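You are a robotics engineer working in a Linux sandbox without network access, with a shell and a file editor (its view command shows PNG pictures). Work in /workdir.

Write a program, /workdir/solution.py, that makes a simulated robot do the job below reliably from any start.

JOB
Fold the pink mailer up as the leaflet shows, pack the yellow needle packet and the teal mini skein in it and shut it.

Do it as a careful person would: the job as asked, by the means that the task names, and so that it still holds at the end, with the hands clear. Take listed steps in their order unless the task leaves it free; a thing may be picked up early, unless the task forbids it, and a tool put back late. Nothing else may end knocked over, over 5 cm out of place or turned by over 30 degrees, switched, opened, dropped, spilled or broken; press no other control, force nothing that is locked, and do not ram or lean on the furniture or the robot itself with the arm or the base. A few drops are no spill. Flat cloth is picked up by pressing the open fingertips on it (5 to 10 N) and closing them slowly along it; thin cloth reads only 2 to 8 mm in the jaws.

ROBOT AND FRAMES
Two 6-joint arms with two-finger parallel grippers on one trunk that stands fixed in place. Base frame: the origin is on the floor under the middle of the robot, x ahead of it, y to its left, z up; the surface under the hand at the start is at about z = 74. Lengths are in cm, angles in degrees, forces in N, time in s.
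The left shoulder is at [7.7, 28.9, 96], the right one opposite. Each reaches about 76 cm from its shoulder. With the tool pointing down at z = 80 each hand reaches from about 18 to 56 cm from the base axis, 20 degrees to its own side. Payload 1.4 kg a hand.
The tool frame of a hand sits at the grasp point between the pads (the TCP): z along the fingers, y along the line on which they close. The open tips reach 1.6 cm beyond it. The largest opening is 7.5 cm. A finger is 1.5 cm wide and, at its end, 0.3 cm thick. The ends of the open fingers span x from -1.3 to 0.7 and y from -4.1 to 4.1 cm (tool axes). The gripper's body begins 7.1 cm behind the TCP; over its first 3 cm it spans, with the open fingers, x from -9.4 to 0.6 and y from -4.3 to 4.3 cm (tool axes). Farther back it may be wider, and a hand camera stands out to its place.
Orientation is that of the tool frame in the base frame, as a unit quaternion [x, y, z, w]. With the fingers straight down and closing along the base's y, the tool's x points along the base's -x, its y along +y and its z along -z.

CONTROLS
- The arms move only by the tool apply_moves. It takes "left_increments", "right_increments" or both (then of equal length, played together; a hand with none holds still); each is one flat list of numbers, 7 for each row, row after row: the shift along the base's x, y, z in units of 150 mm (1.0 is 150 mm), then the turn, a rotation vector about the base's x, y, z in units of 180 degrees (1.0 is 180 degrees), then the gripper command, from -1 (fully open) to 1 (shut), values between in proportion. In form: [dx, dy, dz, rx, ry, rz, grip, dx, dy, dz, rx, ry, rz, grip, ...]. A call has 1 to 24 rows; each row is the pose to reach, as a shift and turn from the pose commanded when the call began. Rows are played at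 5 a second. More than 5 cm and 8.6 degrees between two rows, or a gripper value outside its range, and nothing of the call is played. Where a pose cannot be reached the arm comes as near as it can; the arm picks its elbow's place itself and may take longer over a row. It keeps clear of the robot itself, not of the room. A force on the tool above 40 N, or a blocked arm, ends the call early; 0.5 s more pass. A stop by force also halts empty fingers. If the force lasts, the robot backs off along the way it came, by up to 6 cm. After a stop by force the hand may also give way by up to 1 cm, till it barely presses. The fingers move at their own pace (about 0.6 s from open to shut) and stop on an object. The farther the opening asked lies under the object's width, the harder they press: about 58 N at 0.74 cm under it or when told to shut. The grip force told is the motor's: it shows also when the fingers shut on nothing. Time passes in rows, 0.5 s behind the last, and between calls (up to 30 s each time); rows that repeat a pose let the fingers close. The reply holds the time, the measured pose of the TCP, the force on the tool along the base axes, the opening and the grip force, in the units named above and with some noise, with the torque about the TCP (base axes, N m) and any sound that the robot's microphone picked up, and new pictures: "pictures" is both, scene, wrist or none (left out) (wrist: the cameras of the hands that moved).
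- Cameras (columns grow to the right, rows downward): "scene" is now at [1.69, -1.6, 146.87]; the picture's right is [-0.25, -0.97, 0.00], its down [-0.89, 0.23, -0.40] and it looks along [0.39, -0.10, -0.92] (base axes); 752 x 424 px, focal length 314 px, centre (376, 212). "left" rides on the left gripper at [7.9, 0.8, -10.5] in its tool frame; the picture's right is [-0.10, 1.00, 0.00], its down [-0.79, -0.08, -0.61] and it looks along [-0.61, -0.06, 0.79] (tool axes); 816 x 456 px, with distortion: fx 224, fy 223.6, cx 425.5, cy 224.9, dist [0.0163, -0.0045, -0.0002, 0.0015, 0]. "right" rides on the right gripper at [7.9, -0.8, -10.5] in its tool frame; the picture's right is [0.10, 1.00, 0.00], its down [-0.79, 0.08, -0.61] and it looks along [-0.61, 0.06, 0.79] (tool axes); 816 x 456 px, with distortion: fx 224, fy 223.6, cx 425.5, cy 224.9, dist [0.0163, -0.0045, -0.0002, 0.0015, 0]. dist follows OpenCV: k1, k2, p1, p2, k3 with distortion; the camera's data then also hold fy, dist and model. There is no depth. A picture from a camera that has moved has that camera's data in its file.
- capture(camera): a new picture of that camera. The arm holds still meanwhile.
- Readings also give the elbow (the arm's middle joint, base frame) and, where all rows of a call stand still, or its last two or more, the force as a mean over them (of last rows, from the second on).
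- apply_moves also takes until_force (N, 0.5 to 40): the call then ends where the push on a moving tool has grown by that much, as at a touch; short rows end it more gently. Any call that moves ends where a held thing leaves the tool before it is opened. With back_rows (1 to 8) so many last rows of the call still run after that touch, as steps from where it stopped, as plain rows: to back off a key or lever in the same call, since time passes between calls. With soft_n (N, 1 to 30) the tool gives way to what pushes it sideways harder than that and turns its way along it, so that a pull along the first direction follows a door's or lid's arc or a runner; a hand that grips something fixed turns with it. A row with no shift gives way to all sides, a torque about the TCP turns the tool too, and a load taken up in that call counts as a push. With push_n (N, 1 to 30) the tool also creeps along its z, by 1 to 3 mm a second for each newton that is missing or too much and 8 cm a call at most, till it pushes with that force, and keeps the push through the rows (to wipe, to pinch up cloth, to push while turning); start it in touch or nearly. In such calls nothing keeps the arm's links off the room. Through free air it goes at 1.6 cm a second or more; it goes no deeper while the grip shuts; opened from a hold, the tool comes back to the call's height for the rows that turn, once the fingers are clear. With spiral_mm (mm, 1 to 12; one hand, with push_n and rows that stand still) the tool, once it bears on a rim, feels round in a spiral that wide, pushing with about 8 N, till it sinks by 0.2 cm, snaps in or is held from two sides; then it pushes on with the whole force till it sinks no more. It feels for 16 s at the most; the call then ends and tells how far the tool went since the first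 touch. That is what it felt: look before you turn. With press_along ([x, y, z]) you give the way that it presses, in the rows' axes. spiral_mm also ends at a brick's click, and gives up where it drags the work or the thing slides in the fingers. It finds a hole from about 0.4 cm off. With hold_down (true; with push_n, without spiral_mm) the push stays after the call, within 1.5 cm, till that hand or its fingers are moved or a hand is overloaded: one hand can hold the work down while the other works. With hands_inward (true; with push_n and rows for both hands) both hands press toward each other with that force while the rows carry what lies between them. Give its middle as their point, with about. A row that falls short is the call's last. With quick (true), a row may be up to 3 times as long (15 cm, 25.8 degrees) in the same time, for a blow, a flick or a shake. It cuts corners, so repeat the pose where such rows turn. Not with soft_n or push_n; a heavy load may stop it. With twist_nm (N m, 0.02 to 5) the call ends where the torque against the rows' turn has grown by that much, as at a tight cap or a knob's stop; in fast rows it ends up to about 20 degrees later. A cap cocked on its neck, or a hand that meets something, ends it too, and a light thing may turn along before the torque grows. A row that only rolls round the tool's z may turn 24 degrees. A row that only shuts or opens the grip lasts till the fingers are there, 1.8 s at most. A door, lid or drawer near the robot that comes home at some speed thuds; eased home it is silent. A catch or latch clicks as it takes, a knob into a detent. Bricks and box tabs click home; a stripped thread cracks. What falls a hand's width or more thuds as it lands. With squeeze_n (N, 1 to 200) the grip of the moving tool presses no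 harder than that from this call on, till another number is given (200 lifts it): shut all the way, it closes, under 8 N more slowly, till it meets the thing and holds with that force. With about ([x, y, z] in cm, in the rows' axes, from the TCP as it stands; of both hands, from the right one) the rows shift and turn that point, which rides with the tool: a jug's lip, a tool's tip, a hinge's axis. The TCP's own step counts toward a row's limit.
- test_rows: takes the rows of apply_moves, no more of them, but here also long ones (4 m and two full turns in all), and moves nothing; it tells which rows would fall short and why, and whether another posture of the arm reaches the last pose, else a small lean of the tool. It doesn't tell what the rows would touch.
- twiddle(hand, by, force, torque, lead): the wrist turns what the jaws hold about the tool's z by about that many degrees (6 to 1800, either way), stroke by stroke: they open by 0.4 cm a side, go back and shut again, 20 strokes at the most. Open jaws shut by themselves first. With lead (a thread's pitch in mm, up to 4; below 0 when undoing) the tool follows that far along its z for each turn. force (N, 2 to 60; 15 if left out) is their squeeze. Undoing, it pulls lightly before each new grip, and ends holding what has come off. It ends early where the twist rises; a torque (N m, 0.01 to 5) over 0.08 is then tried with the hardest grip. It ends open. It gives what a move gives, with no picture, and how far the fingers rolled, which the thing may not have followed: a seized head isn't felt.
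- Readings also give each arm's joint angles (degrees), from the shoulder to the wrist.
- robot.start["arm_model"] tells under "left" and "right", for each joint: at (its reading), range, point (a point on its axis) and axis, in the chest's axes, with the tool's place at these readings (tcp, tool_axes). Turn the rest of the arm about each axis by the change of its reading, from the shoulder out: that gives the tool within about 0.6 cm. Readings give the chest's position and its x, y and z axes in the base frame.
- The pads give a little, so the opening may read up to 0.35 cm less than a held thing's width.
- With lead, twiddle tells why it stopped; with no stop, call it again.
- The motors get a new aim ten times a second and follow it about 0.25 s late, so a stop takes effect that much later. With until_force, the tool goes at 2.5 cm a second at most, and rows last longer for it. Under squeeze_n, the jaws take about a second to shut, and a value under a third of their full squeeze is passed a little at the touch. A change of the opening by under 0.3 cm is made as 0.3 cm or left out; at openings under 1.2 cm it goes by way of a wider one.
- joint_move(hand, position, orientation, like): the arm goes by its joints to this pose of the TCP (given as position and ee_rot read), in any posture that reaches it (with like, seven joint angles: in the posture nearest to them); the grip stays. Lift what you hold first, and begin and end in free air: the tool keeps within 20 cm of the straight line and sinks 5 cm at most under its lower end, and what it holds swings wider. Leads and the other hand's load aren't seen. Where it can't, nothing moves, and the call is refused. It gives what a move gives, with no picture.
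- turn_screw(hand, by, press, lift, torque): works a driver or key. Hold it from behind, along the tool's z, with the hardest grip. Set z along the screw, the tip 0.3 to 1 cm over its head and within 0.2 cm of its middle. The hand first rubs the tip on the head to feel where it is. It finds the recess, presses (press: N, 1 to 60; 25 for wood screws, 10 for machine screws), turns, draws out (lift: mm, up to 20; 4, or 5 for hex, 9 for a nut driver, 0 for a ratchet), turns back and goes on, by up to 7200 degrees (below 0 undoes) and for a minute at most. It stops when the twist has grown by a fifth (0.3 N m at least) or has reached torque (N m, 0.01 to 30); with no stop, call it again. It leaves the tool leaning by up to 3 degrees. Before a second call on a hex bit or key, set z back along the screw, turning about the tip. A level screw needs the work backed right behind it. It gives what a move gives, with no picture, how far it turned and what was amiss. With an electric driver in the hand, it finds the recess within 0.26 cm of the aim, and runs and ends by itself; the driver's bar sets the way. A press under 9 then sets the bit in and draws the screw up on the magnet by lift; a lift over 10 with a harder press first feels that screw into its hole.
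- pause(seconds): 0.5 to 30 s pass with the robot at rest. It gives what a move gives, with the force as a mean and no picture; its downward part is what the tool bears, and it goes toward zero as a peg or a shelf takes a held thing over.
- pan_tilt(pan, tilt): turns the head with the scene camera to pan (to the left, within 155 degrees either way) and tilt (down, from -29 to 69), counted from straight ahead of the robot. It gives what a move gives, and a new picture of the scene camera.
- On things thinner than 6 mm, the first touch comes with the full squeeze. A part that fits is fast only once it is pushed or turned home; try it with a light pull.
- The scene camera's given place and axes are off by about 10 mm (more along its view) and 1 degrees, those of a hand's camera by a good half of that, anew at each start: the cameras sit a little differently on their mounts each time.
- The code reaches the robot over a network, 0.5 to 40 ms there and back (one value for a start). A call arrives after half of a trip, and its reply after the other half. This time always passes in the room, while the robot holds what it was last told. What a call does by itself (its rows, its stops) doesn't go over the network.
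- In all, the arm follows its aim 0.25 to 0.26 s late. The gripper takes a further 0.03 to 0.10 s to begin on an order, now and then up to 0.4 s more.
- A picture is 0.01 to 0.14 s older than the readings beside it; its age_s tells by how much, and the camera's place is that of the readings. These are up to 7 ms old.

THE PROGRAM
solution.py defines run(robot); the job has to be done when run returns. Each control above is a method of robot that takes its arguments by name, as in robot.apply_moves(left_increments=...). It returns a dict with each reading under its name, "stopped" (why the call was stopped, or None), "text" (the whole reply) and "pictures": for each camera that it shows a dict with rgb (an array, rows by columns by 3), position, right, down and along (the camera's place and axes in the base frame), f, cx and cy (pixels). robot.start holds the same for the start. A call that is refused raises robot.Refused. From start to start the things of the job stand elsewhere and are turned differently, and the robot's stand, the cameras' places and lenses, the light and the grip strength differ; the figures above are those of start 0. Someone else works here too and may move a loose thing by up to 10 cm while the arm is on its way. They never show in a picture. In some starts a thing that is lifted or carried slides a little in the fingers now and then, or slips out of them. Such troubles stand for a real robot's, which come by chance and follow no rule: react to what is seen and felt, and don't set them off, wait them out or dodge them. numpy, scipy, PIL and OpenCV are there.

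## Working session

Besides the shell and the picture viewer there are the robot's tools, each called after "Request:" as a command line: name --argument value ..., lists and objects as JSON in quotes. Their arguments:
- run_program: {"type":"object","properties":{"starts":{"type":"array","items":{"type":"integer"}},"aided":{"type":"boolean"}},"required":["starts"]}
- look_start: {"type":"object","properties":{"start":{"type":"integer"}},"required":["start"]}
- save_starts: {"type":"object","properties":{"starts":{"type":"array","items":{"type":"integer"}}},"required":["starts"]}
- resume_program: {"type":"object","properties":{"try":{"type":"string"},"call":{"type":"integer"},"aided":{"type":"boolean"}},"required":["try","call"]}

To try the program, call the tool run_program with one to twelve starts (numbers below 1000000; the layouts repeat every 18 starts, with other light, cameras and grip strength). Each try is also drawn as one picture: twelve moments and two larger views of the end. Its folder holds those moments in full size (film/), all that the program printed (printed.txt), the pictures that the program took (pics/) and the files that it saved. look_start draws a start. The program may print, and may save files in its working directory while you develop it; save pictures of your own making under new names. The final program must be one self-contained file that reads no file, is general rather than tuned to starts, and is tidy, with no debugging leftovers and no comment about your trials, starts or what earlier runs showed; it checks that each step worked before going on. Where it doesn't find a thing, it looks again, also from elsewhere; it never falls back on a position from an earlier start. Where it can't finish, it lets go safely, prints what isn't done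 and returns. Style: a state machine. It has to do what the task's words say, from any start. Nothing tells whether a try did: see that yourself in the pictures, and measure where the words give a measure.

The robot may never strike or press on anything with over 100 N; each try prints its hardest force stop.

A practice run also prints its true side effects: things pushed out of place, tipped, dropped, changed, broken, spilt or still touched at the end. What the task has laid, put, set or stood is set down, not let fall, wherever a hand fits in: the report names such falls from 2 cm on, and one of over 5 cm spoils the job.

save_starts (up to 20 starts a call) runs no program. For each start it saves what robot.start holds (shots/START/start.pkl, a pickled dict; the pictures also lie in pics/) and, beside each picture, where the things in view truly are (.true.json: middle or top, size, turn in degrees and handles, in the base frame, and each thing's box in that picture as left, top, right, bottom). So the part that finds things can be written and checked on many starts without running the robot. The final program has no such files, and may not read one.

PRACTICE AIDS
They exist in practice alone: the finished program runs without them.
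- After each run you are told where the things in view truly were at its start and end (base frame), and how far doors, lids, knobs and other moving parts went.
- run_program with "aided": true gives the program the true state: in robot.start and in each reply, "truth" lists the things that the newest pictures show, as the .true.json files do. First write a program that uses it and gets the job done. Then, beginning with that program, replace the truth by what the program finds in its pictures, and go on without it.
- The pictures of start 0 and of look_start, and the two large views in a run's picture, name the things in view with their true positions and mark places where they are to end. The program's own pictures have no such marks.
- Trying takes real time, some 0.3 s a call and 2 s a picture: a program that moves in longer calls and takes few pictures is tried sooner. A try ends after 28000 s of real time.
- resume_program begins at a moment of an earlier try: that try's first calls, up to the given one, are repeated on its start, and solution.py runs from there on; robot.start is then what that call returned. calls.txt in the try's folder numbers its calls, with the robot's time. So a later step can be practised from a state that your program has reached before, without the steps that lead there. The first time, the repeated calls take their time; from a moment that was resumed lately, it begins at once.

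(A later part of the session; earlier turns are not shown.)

```bash
cd /workdir; cat p1.py; cat e30.py; cat x.sh d.sh pr.sh
```

```text
A=np.array
def pinch_lift(g,h,crease,away,length,R0,finger,angles,squeeze=14,press=24,behind=.9,wait=12):
    crease,away=A([*crease,0.]),A([*away,0.]); anchor=crease-behind*away+[0,0,.2]; axis=np.cross(away,[0,0,1])
    def P(th,w=None,f=0,z=0):
        d=A([behind+length*np.cos(np.radians(th)),length*np.sin(np.radians(th))-CARD]); span=np.linalg.norm(d)-.15 if w is None else w
        return g.on(h,anchor+[0,0,z],spin(axis*np.degrees(np.arctan2(d[1],d[0])))@R0,w or 3,(0,0,-f),fingertip(finger,span))
    g.move(**{h:P(0,7.5,z=3)}); g.lg('over')
    g.move(step=.5,**{h:[P(0,7.5),P(0,7.5,8)]})
    g.move(squeeze=squeeze,**{h:P(0,f=press)}); g.lg('pinched')
    g.move(step=.4,**{h:[P(th,f=press) for th in angles]}); g.call('pause',seconds=wait); g.lg(f'th{angles[-1]} w{g.reading[h+"_grip_width"]:.2f}')
    p=g.arms[h].aim; g.move(squeeze=200,**{h:p.moved(width=7.5)}); g.move(**{h:p.moved((0,0,4),7.5)}); g.lg('open')
def hold(g,h,u,v,R,w=7.5,f=22):
    g.move(**{h:g.on(h,(u,v,3),R,w)}); g.move(step=.7,**{h:[g.on(h,(u,v,.15),R,w),g.on(h,(u,v,.1),R,w,(0,0,-f))]})
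LOW=fingertip(-1,7.5)
def back_arc(g,h,a,u,r=13,f=2.3,off=0):
    c,s=np.cos(np.radians(a)),np.sin(np.radians(a)); return g.on(h,(u,5.9+r*c+off*s,r*s-off*c),attitude(0,66,a/2),7.5,(0,-f*s,f*c),LOW)
def ear_pose(h,g,end,phi,hand=None,w=0,out=0,f=0,gam=30,u=12.2,r=3.5,yaw=-90):
    R=attitude(yaw,gam,end*((phi if hand is None else hand)-90)); c,s=np.cos(np.radians(phi)),np.sin(np.radians(phi))
    return g.on(h,A([u,end*(5.9+r*c),.15+r*s])-out*R[:,2],R,w,(0,0,-f))
def front_arc(g,h,a,R,u=4,r=4.9,off=.35,f=5):
    c,s=np.cos(np.radians(a)),np.sin(np.radians(a)); return g.on(h,(u,-5.9-r*c-off*s,.15+r*s-off*c),attitude(90,np.interp(a,(50,120),(12,30)),np.interp(a,(10,50),(35,40))),0,(0,f*max(s,.8*(a<90)),f*c))
def overfold_back(g,top=158):
    h='right'; R=attitude(75,15,22); RP=attitude(70,18,-3)
    g.move(left=[g.on('left',(0,-1,.3),R,0),g.on('left',(2,-2,8),R,0),g.on('left',(24,0,14),attitude(20,20),7.5)],right=g.on(h,(24,12,12),attitude(0,45,10),5))
    g.move(right=ear_pose(h,g,1,45,68,5,8)); g.look('right','left')
    g.move(step=1,right=ear_pose(h,g,1,45,68,5))
    g.move(right=ear_pose(h,g,1,55,68,0)); g.move(right=ear_pose(h,g,1,72)); g.belief.x[36]=44.5; g.move(step=1,right=ear_pose(h,g,1,85)); g.lg('dragged',ang=dict(back=85,RW=14))
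    g.move(step=1,right=[ear_pose(h,g,1,a,f=2) for a in (100,120,135,143)]); g.lg('over',ang=dict(back=142))
    g.call('pause',seconds=15)
    g.move(step=1,right=[ear_pose(h,g,1,a) for a in (120,100,82)]); g.lg('back',ang=dict(back=82))
    g.move(right=[ear_pose(h,g,1,82,w=4),ear_pose(h,g,1,82,w=4,out=8)])
def front_lift(g):
    h='right'
    g.move(right=[g.on(h,(20,0,14),attitude(0,20),7.5),g.on(h,(10,-8,10),attitude(60,20),7.5)],left=park(g,'left',7.5)); g.call('pause',seconds=.5); g.view('scene'); g.look('right','left'); g.lg('look',ang=dict(back=90,RW=14))
    g.save()
    pinch_lift(g,h,(6,-5.9),(0,-1),6.26,attitude(90,25,6),-1,(6,12,18,23,28),squeeze=19,press=25,behind=.75)
    g.look('right')
def front_wall(g,top=140):
    h='right'; U=6; HP=(-3,2)
    def arc(a,f,back=0):
        ahead=np.interp(a,(10,50),(38,45)); psi=np.radians(max(a,90-ahead)); d=np.interp(a,(50,100),(.7,1.1)); w=np.interp(a,(60,130),(2.2,1.3)); inward=np.interp(a,(20,110),(8,38)); a=np.radians(a)
        n=A([0,np.sin(psi),np.cos(psi)]); p=A([U,-5.9-6.26*np.cos(a)+d*np.cos(psi),.15+6.26*np.sin(a)-d*np.sin(psi)])-.3*n+[0,-back,0]
        p[2]=max(p[2],.55)
        return g.on(h,p,attitude(90,inward,ahead),w,f*n,fingertip(1,w))
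    def holder(fv,f=10): return g.on('left',(*HP,.2),RH,0,(0,-fv,-f))
    T=fingertip(1,2.2)
    g.move(right=arc(9,0,1).moved((0,0,3),2.2)); g.lg('ready',tr=T,ang=dict(front=10,back=79,RW=14))
    hold_base(g,'left',*HP)
    g.move(step=.7,right=arc(9,0,1)); g.lg('before',tr=T)
    g.move(step=.5,right=arc(9,3),left=holder(1)); g.lg('under',tr=T)
    for a in (20,40,60,80,100,125,top):
        g.move(step=.8,right=[arc(x,5.5) for x in (a-7,a)],left=holder(2)); g.lg(f'a{a}',tr=T,ang=dict(front=a))
    g.call('pause',seconds=15);  g.lg('15s',tr=T)
    g.move(step=1,right=[arc(x,0) for x in (140,120,100,80,60)],left=holder(0)); g.lg('back',tr=T,ang=dict(front=90))
    g.move(right=[g.arms['right'].aim.moved((-1,0,3)),park(g,'right')]); leave_base(g,'left',*HP); g.view('scene'); g.look('right','left'); g.save()
RH=attitude(90,35,2)
def park(g,h,w=0): return g.on(h,(19,-5,14),attitude(10,20,10),w)
def hold_base(g,h,u=2,v=0,f=10,R=RH):
    g.move(**{h:[g.on(h,(u+5,-1,11),R,0),g.on(h,(u,-1,4),R,0),g.on(h,(u,v,2),R,0)]}); g.move(step=.7,**{h:[g.on(h,(u,v,.3),R,0),g.on(h,(u,v,.2),R,0,(0,0,-f))]})
def leave_base(g,h,u=2,v=0,R=RH):
    g.move(step=1.5,**{h:[g.on(h,(u,v,.6),R,0),g.on(h,(u,v,2),R,0),g.on(h,(u,-1,4),R,0)]}); g.move(**{h:[g.on(h,(u+5,-1,11),R,0),park(g,h)]})
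def ear_arc(g,h,end,e,f=0,r=4.3,z=2.6,off=.5):
    c,s=np.cos(np.radians(e)),np.sin(np.radians(e))
    ahead=np.interp(e,(0,140),(0,25) if end>0 else (22,-8))
    return g.on(h,(9+r*c+off*s,end*(5.9+.15*z-r*s+off*c),z),attitude(-75,np.interp(e,(0,60),(40,30)) if end>0 else 30,ahead),0,(-f*s,-f*c*end,0))
def ears(g,h,top=140,wait=10):
    S=h[0].upper(); F=g.belief.frame()[1]; out=F[:,0]*-SIGN[h]
    for end,n in ((1,S+'BE'),(-1,S+'FE')):
        p=ear_arc(g,h,end,-26 if end>0 else -16)
        if end>0: g.move(**{h:[p.moved(8*out-4*F[:,1]+[0,0,7]),p.moved(5*out+[0,0,1])]}); g.lg('beside'); g.move(step=1.5,**{h:p})
        else: g.move(**{h:p.moved([0,0,6])}); g.lg('above'); g.move(step=1.5,**{h:p})
        g.lg('behind')
        for a in (45,90,top):
            g.move(step=.8,**{h:[ear_arc(g,h,end,x,2) for x in (a-30,a-15,a)]}); g.lg(f'e{a}',ang={n:a})
        g.call('pause',seconds=wait)
        g.move(step=1.2,**{h:[ear_arc(g,h,end,x) for x in (120,100,80,55)]}); g.lg('back',ang={n:80})
        g.move(**{h:ear_arc(g,h,end,55).moved(2*out+[0,0,6])}); g.lg('up')
def chain_pt(al,be,ga,r):
    p=A([9.33,CARD/2]); t=0
    for a,l in ((al,6.3),(be,.7),(ga,r)): t+=np.radians(a); p=p+l*A([np.cos(t),np.sin(t)])
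    return p,t
def att2(lean,ahead): return turn(1,lean)@attitude(0,0,ahead)
def roll_pose(g,h,al,bg,lean,w,ahead,f=0,r=4.8,v=-.5):
    p,t=chain_pt(al,bg/2,bg/2,r); n=A([-np.sin(t),np.cos(t)]); p=p-.35*n
    return g.on(h,(p[0],v,p[1]),att2(lean,ahead),w,(f*n[0],0,f*n[1]),fingertip(1,w))
def scoop_pose(g,h,al,bg,back=0,f=0,d=.9,floor=.65):
    p,t=chain_pt(al,bg/2,bg/2,6.07); psi=max(t,np.radians(51)); n=A([-np.sin(psi),np.cos(psi)]); p=p-d*A([np.cos(psi),np.sin(psi)])-.45*n+[back,0]
    return g.on(h,(p[0],-.5,max(p[1],floor)),att2(52,0),0,(f*n[0],0,f*n[1]))
def feel_table(g,h,pose,tip=TIP):
    g.move(step=.6,**{h:[pose,pose.moved(force=(0,0,-4))]}); P=g.pose(h); z=(P.p+P.R@tip)[2]-TABLE; print('   table at',round(z,2),g.reading[h+'_force']); return z
def side_wall(g,h):
    S=h[0].upper(); o=OTHER[h]; an=lambda a,b:{S+'O':a,S+'T':b/2,S+'I':b/2}; T=lambda w:{'t'+h[0]:fingertip(1,w)}
    pinch_lift(g,h,(16.33,-2),(1,0),6.07,attitude(0,0,28),1,(6,12,18,24,30,36),behind=.5,press=22,squeeze=14)
    g.move(**{h:scoop_pose(g,h,0,12,1.2).moved((0,0,4),0)}); g.look(h); g.save()
    z=feel_table(g,h,scoop_pose(g,h,0,12,1.2,floor=.8))+.2
    g.move(step=.6,**{h:scoop_pose(g,h,0,8,1,floor=z)}); g.lg('before',ang=an(0,14))
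    g.move(step=.5,**{h:scoop_pose(g,h,0,10,0,1,floor=z)}); g.lg('under')
    g.move(step=.6,**{h:[scoop_pose(g,h,5,22,0,1.5),scoop_pose(g,h,15,26,0,1.5)]}); g.lg('a15',ang=an(15,26))
    g.move(step=1,**{h:[scoop_pose(g,h,25,28,0,1.5,1.1),roll_pose(g,h,40,28,50,0,10,1.5)]}); g.lg('a40',ang=an(40,28))
    for al,bg,lean,w,ah in ((55,28,48,3.5,20),(70,28,46,7.5,25),(90,30,45,7.5,28),(90,50,42,7.5,30),(90,70,38,7.5,30),(90,90,33,7.3,30),(90,110,20,6,30),(90,130,8,4.8,30),(90,150,0,3.4,30)):
        g.move(step=.8,**{h:roll_pose(g,h,al,bg,lean,w,ah,2)}); g.lg(f'r{al}/{bg}',ang=an(al,bg),**T(w))
    g.save()
    P=lambda w:g.on(h,(9.65,-.5,1.6),attitude(0,0,30),w,(0,0,0),fingertip(-1,max(w,1)))
    g.move(step=.5,squeeze=20,**{h:P(2)}); g.lg('w2',ang=an(90,168))
    g.move(step=.5,squeeze=30,**{h:P(0)}); g.call('pause',seconds=2); g.lg(f'w{g.reading[h+"_grip_width"]}',ang=an(90,180))
    g.move(step=.5,squeeze=200,**{h:P(1).moved(width=4)}); g.lg('open'); g.move(**{h:P(1).moved((0,0,7),4)}); g.look(h); g.lg('up'); g.save()
def ear_grip(g,h,phi,ear,w,out=0,f=0,r=3.8,s=3.2):
    T=turn(0,phi-90); R=T@turn(2,90-ear)@attitude(0,0,42); e=np.radians(ear)
    return g.on(h,A([0,5.9,.15])+T@[9+r*np.cos(e),-r*np.sin(e),s]-out*R[:,2],R,w,(0,0,-f))
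def upright(g,h):
    phi,ear=g.belief.angle('back'),g.belief.angle(h+' back ear')
    g.move(**{h:ear_grip(g,h,phi,ear,3.5,7)}); g.lg('above ear'); g.move(step=1.2,**{h:ear_grip(g,h,phi,ear,3.5)}); g.lg('at ear')
    g.move(squeeze=200,**{h:ear_grip(g,h,phi,ear,0)})
    g.move(step=.5,**{h:[ear_grip(g,h,(phi+90)/2,ear,0,f=2),ear_grip(g,h,90,ear,0,f=5)]}); g.lg('upright',ang=dict(back=90))
def nudge_front(g,h):
    R=attitude(80,15,30); g.move(**{h:[g.on(h,(8,-10,9),R,0),g.on(h,(2,-9.5,4.5),R,0)]}); g.lg('before nudge')
    g.move(step=.7,**{h:g.on(h,(3,-6.3,4.5),R,0)}); g.lg('nudged',ang=dict(front=90)); g.move(step=1.5,**{h:[g.on(h,(2,-9,4.5),R,0),g.on(h,(10,-10,9),R,0),park(g,h,7.5)]}); g.lg('left')
def ear_grip2(g,h,end,phi,ear,w,out=0,f=0,r=3.4,s=3.2):
    T=turn(0,end*(phi-90)); R=T@turn(2,end*(90-ear))@attitude(0,0,42 if end>0 else 20); e=np.radians(ear)
    return g.on(h,A([0,end*5.9,.15])+T@[9+r*np.cos(e),-end*r*np.sin(e),s]-out*R[:,2],R,w,(0,0,-f))
def square_up(g,back='left'):
    B=g.belief; S={back:(1,B.angle('back'),B.angle(back+' back ear')),OTHER[back]:(-1,B.angle('front'),B.angle(OTHER[back]+' front ear'))}
    P=lambda w,out=0,f=0,t=0,k=0:{h:ear_grip2(g,h,e,phi+t*(90-phi),ear+k*(90-ear),w,out,f) for h,(e,phi,ear) in S.items()}
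    g.move(**P(3.5,7)); g.lg('above ear'); g.move(step=1.2,**P(3.5)); g.lg('at ear')
    g.move(squeeze=200,**P(0)); g.move(step=.5,**P(0,0,5,1,1)); g.lg('upright',ang=dict(back=90,front=90))
    g.move(**P(3,0,0,1,1)); g.move(**P(3,7,0,1,1)); g.lg('released')
def roll2(g,h,al,be,ga,r,lean,w,ahead,f=0,v=-.5):
    p,t=chain_pt(al,be,ga,r); n=A([-np.sin(t),np.cos(t)]); p=p-.35*n
    return g.on(h,(p[0],v,p[1]),att2(lean,ahead),w,(f*n[0],0,f*n[1]),fingertip(1,w))
def side2(g,h):
    S=h[0].upper(); an=lambda a,b,c:{S+'O':a,S+'T':b,S+'I':c}; T=lambda w:{'t'+h[0]:fingertip(1,w)}
    z=feel_table(g,h,scoop_pose(g,h,0,12,1.2,floor=.8))+.2
    g.move(step=.6,**{h:scoop_pose(g,h,0,8,1,floor=z)})
    g.move(step=.5,**{h:scoop_pose(g,h,0,10,0,1,floor=z)})
    g.move(step=.6,**{h:[scoop_pose(g,h,5,22,0,1.5),scoop_pose(g,h,15,26,0,1.5)]})
    g.move(step=1,**{h:[scoop_pose(g,h,25,28,0,1.5,1.1),roll_pose(g,h,40,28,50,0,10,1.5)]}); g.lg('a40',ang=an(40,8,20))
    for al,be,ga,r,lean,w,ah,f in ((55,8,20,4.2,48,3.5,20,2),(70,8,20,3.4,46,7.5,25,2),(90,10,20,2.4,45,7.5,28,3),(90,30,22,2,42,7.5,30,6),(90,55,25,1.8,36,7,30,7),(90,80,28,1.8,28,6,30,8),(90,102,32,1.8,18,5,30,8),(90,100,45,3,8,4.4,30,5),(90,95,62,4,0,3.4,30,4)):
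        g.move(step=.6,**{h:roll2(g,h,al,be,ga,r,lean,w,ah,f)})
        if be==102: g.call('pause',seconds=8)
        g.lg(f'r{al}/{be}/{ga}',ang=an(al,be,ga),**T(w))
    g.save()
    P=lambda w,z=2.2,f=0:g.on(h,(9.65,-.5,z),attitude(0,0,30),w,(0,0,-f),fingertip(-1,max(w,1)))
    g.move(step=.5,squeeze=20,**{h:P(2)}); g.lg('w2',ang=an(90,85,83))
    g.move(step=.5,squeeze=20,**{h:P(0)}); g.call('pause',seconds=2); g.lg(f'w{g.reading[h+"_grip_width"]}',ang=an(90,90,90))
    g.move(step=.5,squeeze=200,**{h:P(1).moved(width=4)}); g.lg('open'); g.move(**{h:P(1).moved((0,0,7),4)}); g.look(h); g.lg('up'); g.save()
PALM=A([.4,0,-7.0])
def seat(g,h):
    S=h[0].upper(); an={S+'O':90,S+'T':75,S+'I':100}; R=attitude(0,0,48)
    P=lambda w,u,z,f=0:g.on(h,(u,-3.3,z),R,w,(0,0,-f),PALM)
    g.move(step=1,squeeze=200,**{h:P(2.6,8.3,7.9)}); g.lg('tilted',ang=an)
    g.move(step=.5,**{h:[P(1.9,8.65,7.4),P(1.9,8.65,6.8,4),P(1.9,8.65,6.7,14)]}); g.lg('pressed')
    g.move(step=3,**{h:P(0,9,6.7,14)}); g.lg('shut')
    g.move(step=3,**{h:P(1.4,9,6.5,16)}); g.lg('1.4'); g.move(step=3,**{h:P(3,9,6.5,16)}); g.lg('3')
    g.move(step=1,**{h:P(3,9,7.6)}); g.move(**{h:[P(3,9,14),park(g,h)]}); g.lg('up')
def side3(g,h):
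    S=h[0].upper(); an=lambda a,b:{S+'O':a,S+'T':b/2,S+'I':b/2}; T=lambda w:{'t'+h[0]:fingertip(1,w)}
    pinch_lift(g,h,(16.33,-2),(1,0),6.07,attitude(0,0,28),1,(6,12,18,24,30,36),behind=.5,press=22,squeeze=14)
    g.move(**{h:scoop_pose(g,h,0,12,1.2).moved((0,0,4),0)}); g.look(h)
    hold_base(g,OTHER[h],3,0); g.save()
    z=feel_table(g,h,scoop_pose(g,h,0,12,1.2,floor=.8))+.2
    g.move(step=.6,**{h:scoop_pose(g,h,0,8,1,floor=z)})
    g.move(step=.5,**{h:scoop_pose(g,h,0,10,0,1,floor=z)})
    g.move(step=.6,**{h:[scoop_pose(g,h,5,22,0,1.5),scoop_pose(g,h,15,26,0,1.5)]})
    g.move(step=1,**{h:[scoop_pose(g,h,25,28,0,1.5,1.1),roll_pose(g,h,40,28,50,0,10,1.5)]}); g.lg('a40',ang=an(40,28))
    for al,be,ga,r,lean,w,ah,v in ((55,8,20,4.6,48,3.5,20,-.5),(70,8,20,4.3,46,7.5,25,-.5),(90,10,22,3.8,45,7.5,28,-.5),(90,22,32,3.4,42,7.5,30,-.5),(90,40,38,3.2,36,7.5,30,-.5),(90,58,44,3.2,26,6.4,30,-.5),(90,70,56,3.4,12,5,32,0),(90,75,76,3.8,0,3.4,38,1.2)):
        g.move(step=.8,**{h:roll2(g,h,al,be,ga,r,lean,w,ah,2.5,v)}); g.lg(f'r{al}/{be}/{ga}',ang={S+'O':al,S+'T':be,S+'I':ga},**T(w))
    g.save(); seat(g,h); leave_base(g,OTHER[h],3,0)
def shift_item(g,h,name,to,yaw,squeeze=12):
    t=g.truth[name]; s=SIGN[h]; R=lambda a:turn(2,a)@DOWN
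    a=(t['yaw']+90+25*s)%180-90-25*s; P=lambda xy,a,z,w:Pose(A([*xy,TABLE+z])-R(a)@TIP,R(a),w); c=t['centre'][:2]
    g.move(**{h:P(c,a,9,6.5)}); g.move(step=1.5,**{h:P(c,a,.9,6.5)}); g.move(squeeze=squeeze,**{h:P(c,a,.9,0)}); print('   grip',g.reading[h+'_grip_width'],g.reading[h+'_gripper_force'])
    g.move(step=2,**{h:[P(c,a,5,0),P(to,yaw,5,0)]}); g.move(step=1,**{h:P(to,yaw,1,0)}); g.move(squeeze=200,**{h:P(to,yaw,1,6.5)}); g.move(**{h:P(to,yaw,10,6.5)})
def run(robot):
    g=DevRig(robot); g.load('/workdir/runs/043_start6/ck231.pkl'); g.lg('start',ang=dict(front=88,back=88,RW=14,RBE=90,RFE=90,LBE=83,LFE=84,RO=90,RT=86,RI=93))
    g.move(right=park(g,'right')); g.view('scene'); shift_item(g,'left','teal mini skein',(42,38),0)
    g.move(left=park(g,'left',7.5)); g.look('left','right'); side3(g,'left'); g.view('scene'); g.look('left','right'); g.lg('end'); g.save()
python3 mk.py lib1.py lib2.py lib3.py dev.py dev2.py "$@" && python3 -m py_compile solution.py
sh x.sh p1.py "$@"; python3 dry.py | sed -E 's/[lr].f.\/(base|table):-?0.. ?//g' | grep -E '[a-z]\.|UNRE|Error|done|\{' | cut -c1-220
# pr.sh side [n]: compact printed log of the last run
d=$(ls -d runs/* | tail -1); case $1 in R) e='s/L \[[^]]*\] \[[^]]*\] R /R /';; L) e='s/ R \[[^]]*\] \[[^]]*\] / /';; *) e='';; esac
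sed -E "$e; s/, 74.1\]/]/; s/ +/ /g; s/\[ /[/g" $d/printed.txt | head -${2:-99} | cut -c1-200
```

```bash
cd /workdir; cat lib1.py lib3.py
```

```text
import cv2
import numpy as np
from scipy.spatial.transform import Rotation as Rot

# ---------------------------------------------------------------- geometry

TABLE = 74.0
SIGN = {'left': 1, 'right': -1}
OTHER = {'left': 'right', 'right': 'left'}
DOWN = np.diag([-1., 1., -1.])
JOINT_LOW = np.array([-148., -88., 2., -88., 2., -118.])
JOINT_HIGH = np.array([173., 118., 175., 88., 178., 118.])


def turn(axis, degrees):
    """Rotation matrix about x (0), y (1) or z (2)."""
    c, s = np.cos(np.radians(degrees)), np.sin(np.radians(degrees))
    return np.array([[[1, 0, 0], [0, c, -s], [0, s, c]],
                     [[c, 0, s], [0, 1, 0], [-s, 0, c]],
                     [[c, -s, 0], [s, c, 0], [0, 0, 1]]][axis], float)


def spin(vector):
    """Rotation matrix of a rotation vector in degrees."""
    return cv2.Rodrigues(np.radians(np.asarray(vector, float)))[0]


def between(first, second):
    """Rotation vector, in degrees, that takes one orientation to another."""
    return np.degrees(Rot.from_matrix(second @ first.T).as_rotvec())


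def unit(vector):
    vector = np.asarray(vector, float)
    return vector / (np.linalg.norm(vector, axis=-1, keepdims=True) + 1e-12)


def wrap(degrees):
    return (degrees + 180.) % 360. - 180.


def chain(side, q):
    """TCP position and orientation, and each joint's point and axis."""
    s = SIGN[side]
    links = [(2, 0, 0), (0, 0, 26.4), (24.5, 0, 6), (0, 0, -7.4), (0, 0, 0), (-4.4, 0, -16.63)]
    joints = [(2, -s, 0), (1, 1, 0), (1, 1, 90), (1, 1, 90), (0, s, 90), (2, s, 0)]
    p, R, points, axes = np.array([6., 30. * s, 96.]), np.eye(3), [], []
    for angle, link, (axis, sense, zero) in zip(q, links, joints):
        points.append(p)
        axes.append(sense * R[:, axis])
        R = R @ turn(axis, sense * (angle - zero))
        p = p + R @ link
    return p, R @ DOWN, np.array(points), np.array(axes)


def forward(side, q):
    return chain(side, q)[:2]


def inverse(side, p, R):
    """Joint angles for a TCP pose, elbow up; None if it is too far away."""
    s = SIGN[side]
    wrist = p - 4.4 * R[:, 0] - 16.63 * R[:, 2] - [6, 30 * s, 96]
    azimuth = np.degrees(np.arctan2(wrist[1], wrist[0]))
    local = turn(2, -azimuth) @ R
    z = local[:, 2]
    sway = np.degrees(np.arcsin(np.clip(z[1], -1, 1)))
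    pitch = np.arctan2(z[0], z[2]) % (2 * np.pi)
    out = np.hypot(wrist[0], wrist[1]) - 2 - 7.4 * np.sin(pitch)
    up = wrist[2] - 7.4 * np.cos(pitch)
    upper, fore = 26.4, np.hypot(24.5, 6)
    cosine = (out ** 2 + up ** 2 - upper ** 2 - fore ** 2) / (2 * upper * fore)
    if abs(cosine) > 1:
        return None
    bend = np.arccos(cosine)
    shoulder = np.degrees(np.arctan2(out, up) - np.arctan2(fore * np.sin(bend), upper + fore * cosine))
    elbow = np.degrees(bend + np.arctan2(6, 24.5))
    rest = (turn(1, np.degrees(pitch) - 180) @ turn(0, sway)).T @ local @ DOWN
    roll = np.degrees(np.arctan2(rest[1, 0], rest[0, 0]))
    return np.array([-s * azimuth, shoulder, elbow, np.degrees(pitch) - shoulder - elbow, 90 + s * sway, s * roll])


def joint_margin(q):
    return -99. if q is None else float(np.min(np.r_[q - JOINT_LOW, JOINT_HIGH - q]))


# ---------------------------------------------------------------- the mailer
# Mailer frame: u to the right, v toward the lid, z up from the table, origin under the middle of the base.

CARD = 0.29


def mirrored(outline):
    return [(-u, v) for u, v in outline[::-1]]


def cut_blank():
    """Panels as name: (parent, point on the crease, direction away from the crease, outline)."""
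    panels = {}
    for name, parent, crease, away, half in (
            ('base', None, 0, 1, [(9.33, -5.9), (9.33, 5.9)]),
            ('front', 'base', -5.9, -1, [(.45, -11.15), (.95, -11.6), (1.1, -12.16), (9, -12.16), (9, -5.9)]),
            ('back', 'base', 5.9, 1, [(9, 5.9), (9, 12.21)]),
            ('lid', 'back', 12.21, 1, [(8.2, 12.21), (8.2, 23.64)]),
            ('flap', 'lid', 23.64, 1, [(7.9, 23.64), (7.65, 27.8), (7.1, 28.85), (6.1, 29.3)])):
        panels[name] = (parent, (0, crease), (0, away), half + mirrored(half))
    ear = [(9, 6.2), (14.15, 6.2), (14.55, 6.6), (14.55, 10.4), (12, 11.8), (9, 11.95)]
    wing = [(8.2, 12.4), (10, 13), (11.5, 14.05), (12.7, 15.5), (13.68, 17.35), (13.68, 20.9), (8.2, 23.05)]
    for side, s in (('right', 1), ('left', -1)):
        for name, parent, crease, outline in (
                ('front ear', 'front', 9, [(u, -v) for u, v in ear[::-1]]),
                ('back ear', 'back', 9, ear),
                ('outer', 'base', 9.33, [(9.33, -6), (15.63, -6), (15.63, 6), (9.33, 6)]),
                ('top', side + ' outer', 15.63, [(15.63, -5.6), (16.33, -5.6), (16.33, 5.6), (15.63, 5.6)]),
                ('inner', side + ' top', 16.33, [(16.33, -5.6), (22.4, -5.3), (22.4, 5.3), (16.33, 5.6)]),
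                ('wing', 'lid', 8.2, wing)):
            panels[side + ' ' + name] = (parent, (s * crease, 0), (s, 0), outline if s > 0 else mirrored(outline))
    return panels


PANELS = cut_blank()
PANEL = {name: i for i, name in enumerate(PANELS)}


def fold(angles):
    """Each panel's rotation and shift from the flat blank's coordinates to the mailer frame."""
    turns, shifts = [np.eye(3)], [np.array([0, 0, CARD / 2])]
    for angle, (parent, crease, (x, y), _) in zip(np.radians(angles[1:]), list(PANELS.values())[1:]):
        c, s = np.cos(angle), np.sin(angle)
        R = np.array([[c * x * x + y * y, 0, -s * x], [0, c * y * y + x * x, -s * y], [s * x, s * y, c]])
        point, k = np.array([*crease, 0.]), PANEL[parent]
        turns.append(turns[k] @ R)
        shifts.append(shifts[k] + turns[k] @ (point - R @ point))
    return np.array(turns), np.array(shifts)


def sample_outlines(spacing=0.6):
    rows = []
    for i, (_, _, _, outline) in enumerate(PANELS.values()):
        corners = np.array(outline, float)
        for a, b in zip(corners, np.roll(corners, -1, 0)):
            count, along = max(1, int(np.linalg.norm(b - a) / spacing)), unit(b - a)
            rows += [(i, *(a + (b - a) * (j + .5) / count), 0, along[1], -along[0], 0) for j in range(count)]
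    rows = np.array(rows)
    return rows[:, 0].astype(int), rows[:, 1:4], rows[:, 4:7]


def raster_panels():
    masks = np.zeros((len(PANELS), 500, 500), np.uint8)
    for mask, (_, _, _, outline) in zip(masks, PANELS.values()):
        cv2.fillPoly(mask, [np.round((np.array(outline) + [25, 15]) * 160).astype(np.int32)], 1, shift=4)
    return masks > 0


RIM_PANEL, RIM_POINT, RIM_NORMAL = sample_outlines()
PANEL_MASKS = raster_panels()


def cast(eye, points, turns, shifts):
    """Where the ray from the eye through each point meets each panel (1: at the point, inf: nowhere)."""
    start = np.einsum('pij,pi->pj', turns, eye - shifts)
    ray = (points - eye) @ turns
    t = -start[:, None, 2] / np.where(abs(ray[..., 2]) < 1e-9, 1e-9, ray[..., 2])
    cell = np.clip(np.round((start[:, None, :2] + t[..., None] * ray[..., :2] + [25, 15]) * 10), 0, 499).astype(int)
    inside = PANEL_MASKS[np.arange(len(turns))[:, None], cell[..., 1], cell[..., 0]]
    return np.where(inside & (t > 0), t, np.inf)


def rim_points(eye, angles, which=slice(None)):
    """Outline points on the faces toward the eye and in mid-card, their outward normals, the faces' normals."""
    turns, shifts = fold(angles)
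    R = turns[RIM_PANEL[which]]
    middle = np.einsum('nij,nj->ni', R, RIM_POINT[which]) + shifts[RIM_PANEL[which]]
    face = R[:, :, 2] * np.sign(np.sum((eye - middle) * R[:, :, 2], 1))[:, None]
    return middle + face * CARD / 2, middle, np.einsum('nij,nj->ni', R, RIM_NORMAL[which]), face

from lib2 import *

# ---------------------------------------------------------------- moving

TIP = np.array([0.1, 0., 1.6])
FRICTION = np.array([.06, .3, .3, .65, .55, .8])
STIFFNESS = np.array([240., 380., 380., 15., 15., 13.])


def attitude(yaw=0., inward=0., ahead=0.):
    """The right hand's orientation in the mailer frame: turned about itself (0: camera to the front,
    90: camera outward), then with the tips leaning inward, then with the tips leaning toward the lid."""
    return turn(0, ahead) @ turn(1, inward) @ turn(2, 90 + yaw) @ DOWN


def fingertip(finger, width):
    """The end of the right hand's inner (1) or outer (-1) finger, in the tool frame."""
    return TIP + [0, finger * (width / 2 + .15), 0]


class Pose:
    """A true pose of the TCP in the base frame, the opening, and the force that a point of the hand shall exert."""

    def __init__(self, p, R, width=None, force=None, tip=TIP):
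        self.p, self.R, self.width, self.tip = np.array(p, float), R, width, tip
        self.force = np.zeros(3) if force is None else np.array(force, float)

    def toward(self, other, part):
        return Pose(self.p + part * (other.p - self.p), spin(part * between(self.R, other.R)) @ self.R,
                    self.width + part * (other.width - self.width), self.force + part * (other.force - self.force),
                    self.tip + part * (other.tip - self.tip))

    def moved(self, shift=(0, 0, 0), width=None, force=None):
        return Pose(self.p + shift, self.R, width, force, self.tip)


class Arm:
    """What one arm was last told, and how its joints' friction is being made up for."""

    def __init__(self, side, reading):
        self.sent = read_pose(reading, side)
        self.joints = inverse(side, *self.sent)
        self.lead, self.trim = np.zeros(6), np.zeros(6)
        self.aim = Pose(*self.sent, reading[side + '_grip_width'])


class Rig:
    """The robot, driven in true poses: readings and commands pass through the belief's calibration."""

    def __init__(self, robot):
        self.robot, self.reading, self.belief = robot, robot.start, Belief()
        self.arms = {side: Arm(side, robot.start) for side in SIGN}

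    def call(self, control, **arguments):
        reply = getattr(self.robot, control)(**arguments)
        if 'left_position' in reply:
            self.reading = reply
        return reply

    def view(self, camera):
        reply = self.call('capture', camera=camera)
        return View(camera, reply['pictures'][camera], self.reading)

    def joints_read(self, side):
        q = inverse(side, *read_pose(self.reading, side))
        return np.delete(self.reading[side + '_joint angles'], 2) if q is None else q

    def joints_for(self, side, pose):
        q = inverse(side, pose.p - self.belief.x[Belief.SHIFT[side]], pose.R)
        return None if q is None else q - self.belief.x[Belief.OFFSETS[side]]

    def pose_at(self, side, q):
        p, R = forward(side, q + self.belief.x[Belief.OFFSETS[side]])
        return Pose(p + self.belief.x[Belief.SHIFT[side]], R)

    def pose(self, side):
        return self.pose_at(side, self.joints_read(side))

    def on(self, side, point, R, width=None, force=(0, 0, 0), tip=TIP):
        """The pose that puts a hand's tip on a point of the mailer frame; for the left hand all is mirrored."""
        origin, frame = self.belief.frame()
        frame, mirror = frame * [-SIGN[side], 1, 1], np.array([1, -SIGN[side], 1])
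        return Pose(origin + frame @ (point - R @ tip), frame @ R * mirror, width, frame @ force, tip * mirror)

    def command(self, side, pose):
        """The pose to send so that the arm gets to this true pose in spite of friction, and exerts its force."""
        arm, q = self.arms[side], self.joints_for(side, pose)
        if q is None:
            raise Trouble(f'the {side} arm cannot reach {np.round(pose.p)}')
        arm.lead = np.clip(arm.lead + 8 * (q - arm.joints), -FRICTION, FRICTION)
        arm.joints, arm.aim = q, pose
        p, R, points, axes = chain(side, q)
        torque = np.cross(axes, p + R @ pose.tip - points) @ pose.force / 100
        q = q + arm.lead + arm.trim + np.degrees(torque / STIFFNESS)
        return forward(side, np.clip(q, JOINT_LOW + .5, JOINT_HIGH - .5))

    def move(self, step=3., squeeze=None, **paths):
        """Plays the hands' lists of poses together, at so many cm a row."""
        paths = {side: path if isinstance(path, list) else [path] for side, path in paths.items()}
        rows = []
        for k in range(max(map(len, paths.values()))):
            legs, count = {}, 1
            for side, path in paths.items():
                start, goal = self.arms[side].aim, path[min(k, len(path) - 1)]
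                goal = Pose(goal.p, goal.R, start.width if goal.width is None else goal.width, goal.force, goal.tip)
                legs[side] = start, goal
                count = max(count, np.linalg.norm(goal.p - start.p) / step, np.linalg.norm(goal.force - start.force) / 3,
                            np.linalg.norm(between(start.R, goal.R)) / min(7., 6. * step),
                            abs(goal.width - start.width) / (2 * step))
            count = int(np.ceil(count - 1e-6))
            for j in range(1, count + 1):
                poses = {side: start.toward(goal, j / count) for side, (start, goal) in legs.items()}
                rows.append({side: Pose(*self.command(side, pose), pose.width) for side, pose in poses.items()})
        return self.play(rows, squeeze)

    def play(self, rows, squeeze):
        last = {side: Pose(*self.arms[side].sent, row.width) for side, row in rows[0].items()}
        short = []
        for row in rows:
            count = int(max(max(np.linalg.norm(row[s].p - last[s].p) / 4.8,
                                np.linalg.norm(between(last[s].R, row[s].R)) / 8.4) for s in row)) + 1
            short += [{s: last[s].toward(row[s], j / count) for s in row} for j in range(1, count + 1)]
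            last = row
        for first in range(0, len(short), 24):
            batch, arguments = short[first:first + 24], {'squeeze_n': squeeze} if squeeze else {}
            for side in last:
                p, R = self.arms[side].sent
                arguments[side + '_increments'] = [
                    float(value) for row in batch for value in
                    (*(row[side].p - p) / 15, *between(R, row[side].R) / 180, np.clip(1 - row[side].width / 3.75, -1, 1))]
                self.arms[side].sent = batch[-1][side].p, batch[-1][side].R
            if self.call('apply_moves', **arguments)['stopped']:
                for side in SIGN:
                    self.forget_command(side)
                return False
        return True

    def forget_command(self, side):
        """Takes up the arm where it stands, after a move that ended early."""
        arm, width = self.arms[side], self.arms[side].aim.width
        arm.sent, arm.joints, arm.aim = read_pose(self.reading, side), self.joints_read(side), self.pose(side)
        arm.lead, arm.aim.width = np.zeros(6), width

    def miss(self, side):
        now, aim = self.pose(side), self.arms[side].aim
        return now.p + now.R @ TIP - aim.p - aim.R @ TIP

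    def settle(self, *sides, within=0.1):
        """Nudges free hands until their tips are where they were sent."""
        for _ in range(4):
            off = [side for side in sides if np.linalg.norm(self.miss(side)) > within]
            if not off:
                return
            for side in off:
                arm = self.arms[side]
                error = arm.joints - self.joints_read(side)
                lead = np.clip(arm.lead + np.where(abs(error) > .15 * FRICTION + .05, 8 * error, 0), -FRICTION, FRICTION)
                arm.trim = np.clip(arm.trim + np.where(abs(lead - arm.lead) < .1 * FRICTION, .7 * error, 0), -1.5, 1.5)
                arm.lead = lead
            self.move(**{side: self.arms[side].aim for side in off})


class Trouble(Exception):
    """A step of the job cannot be done as planned."""
```

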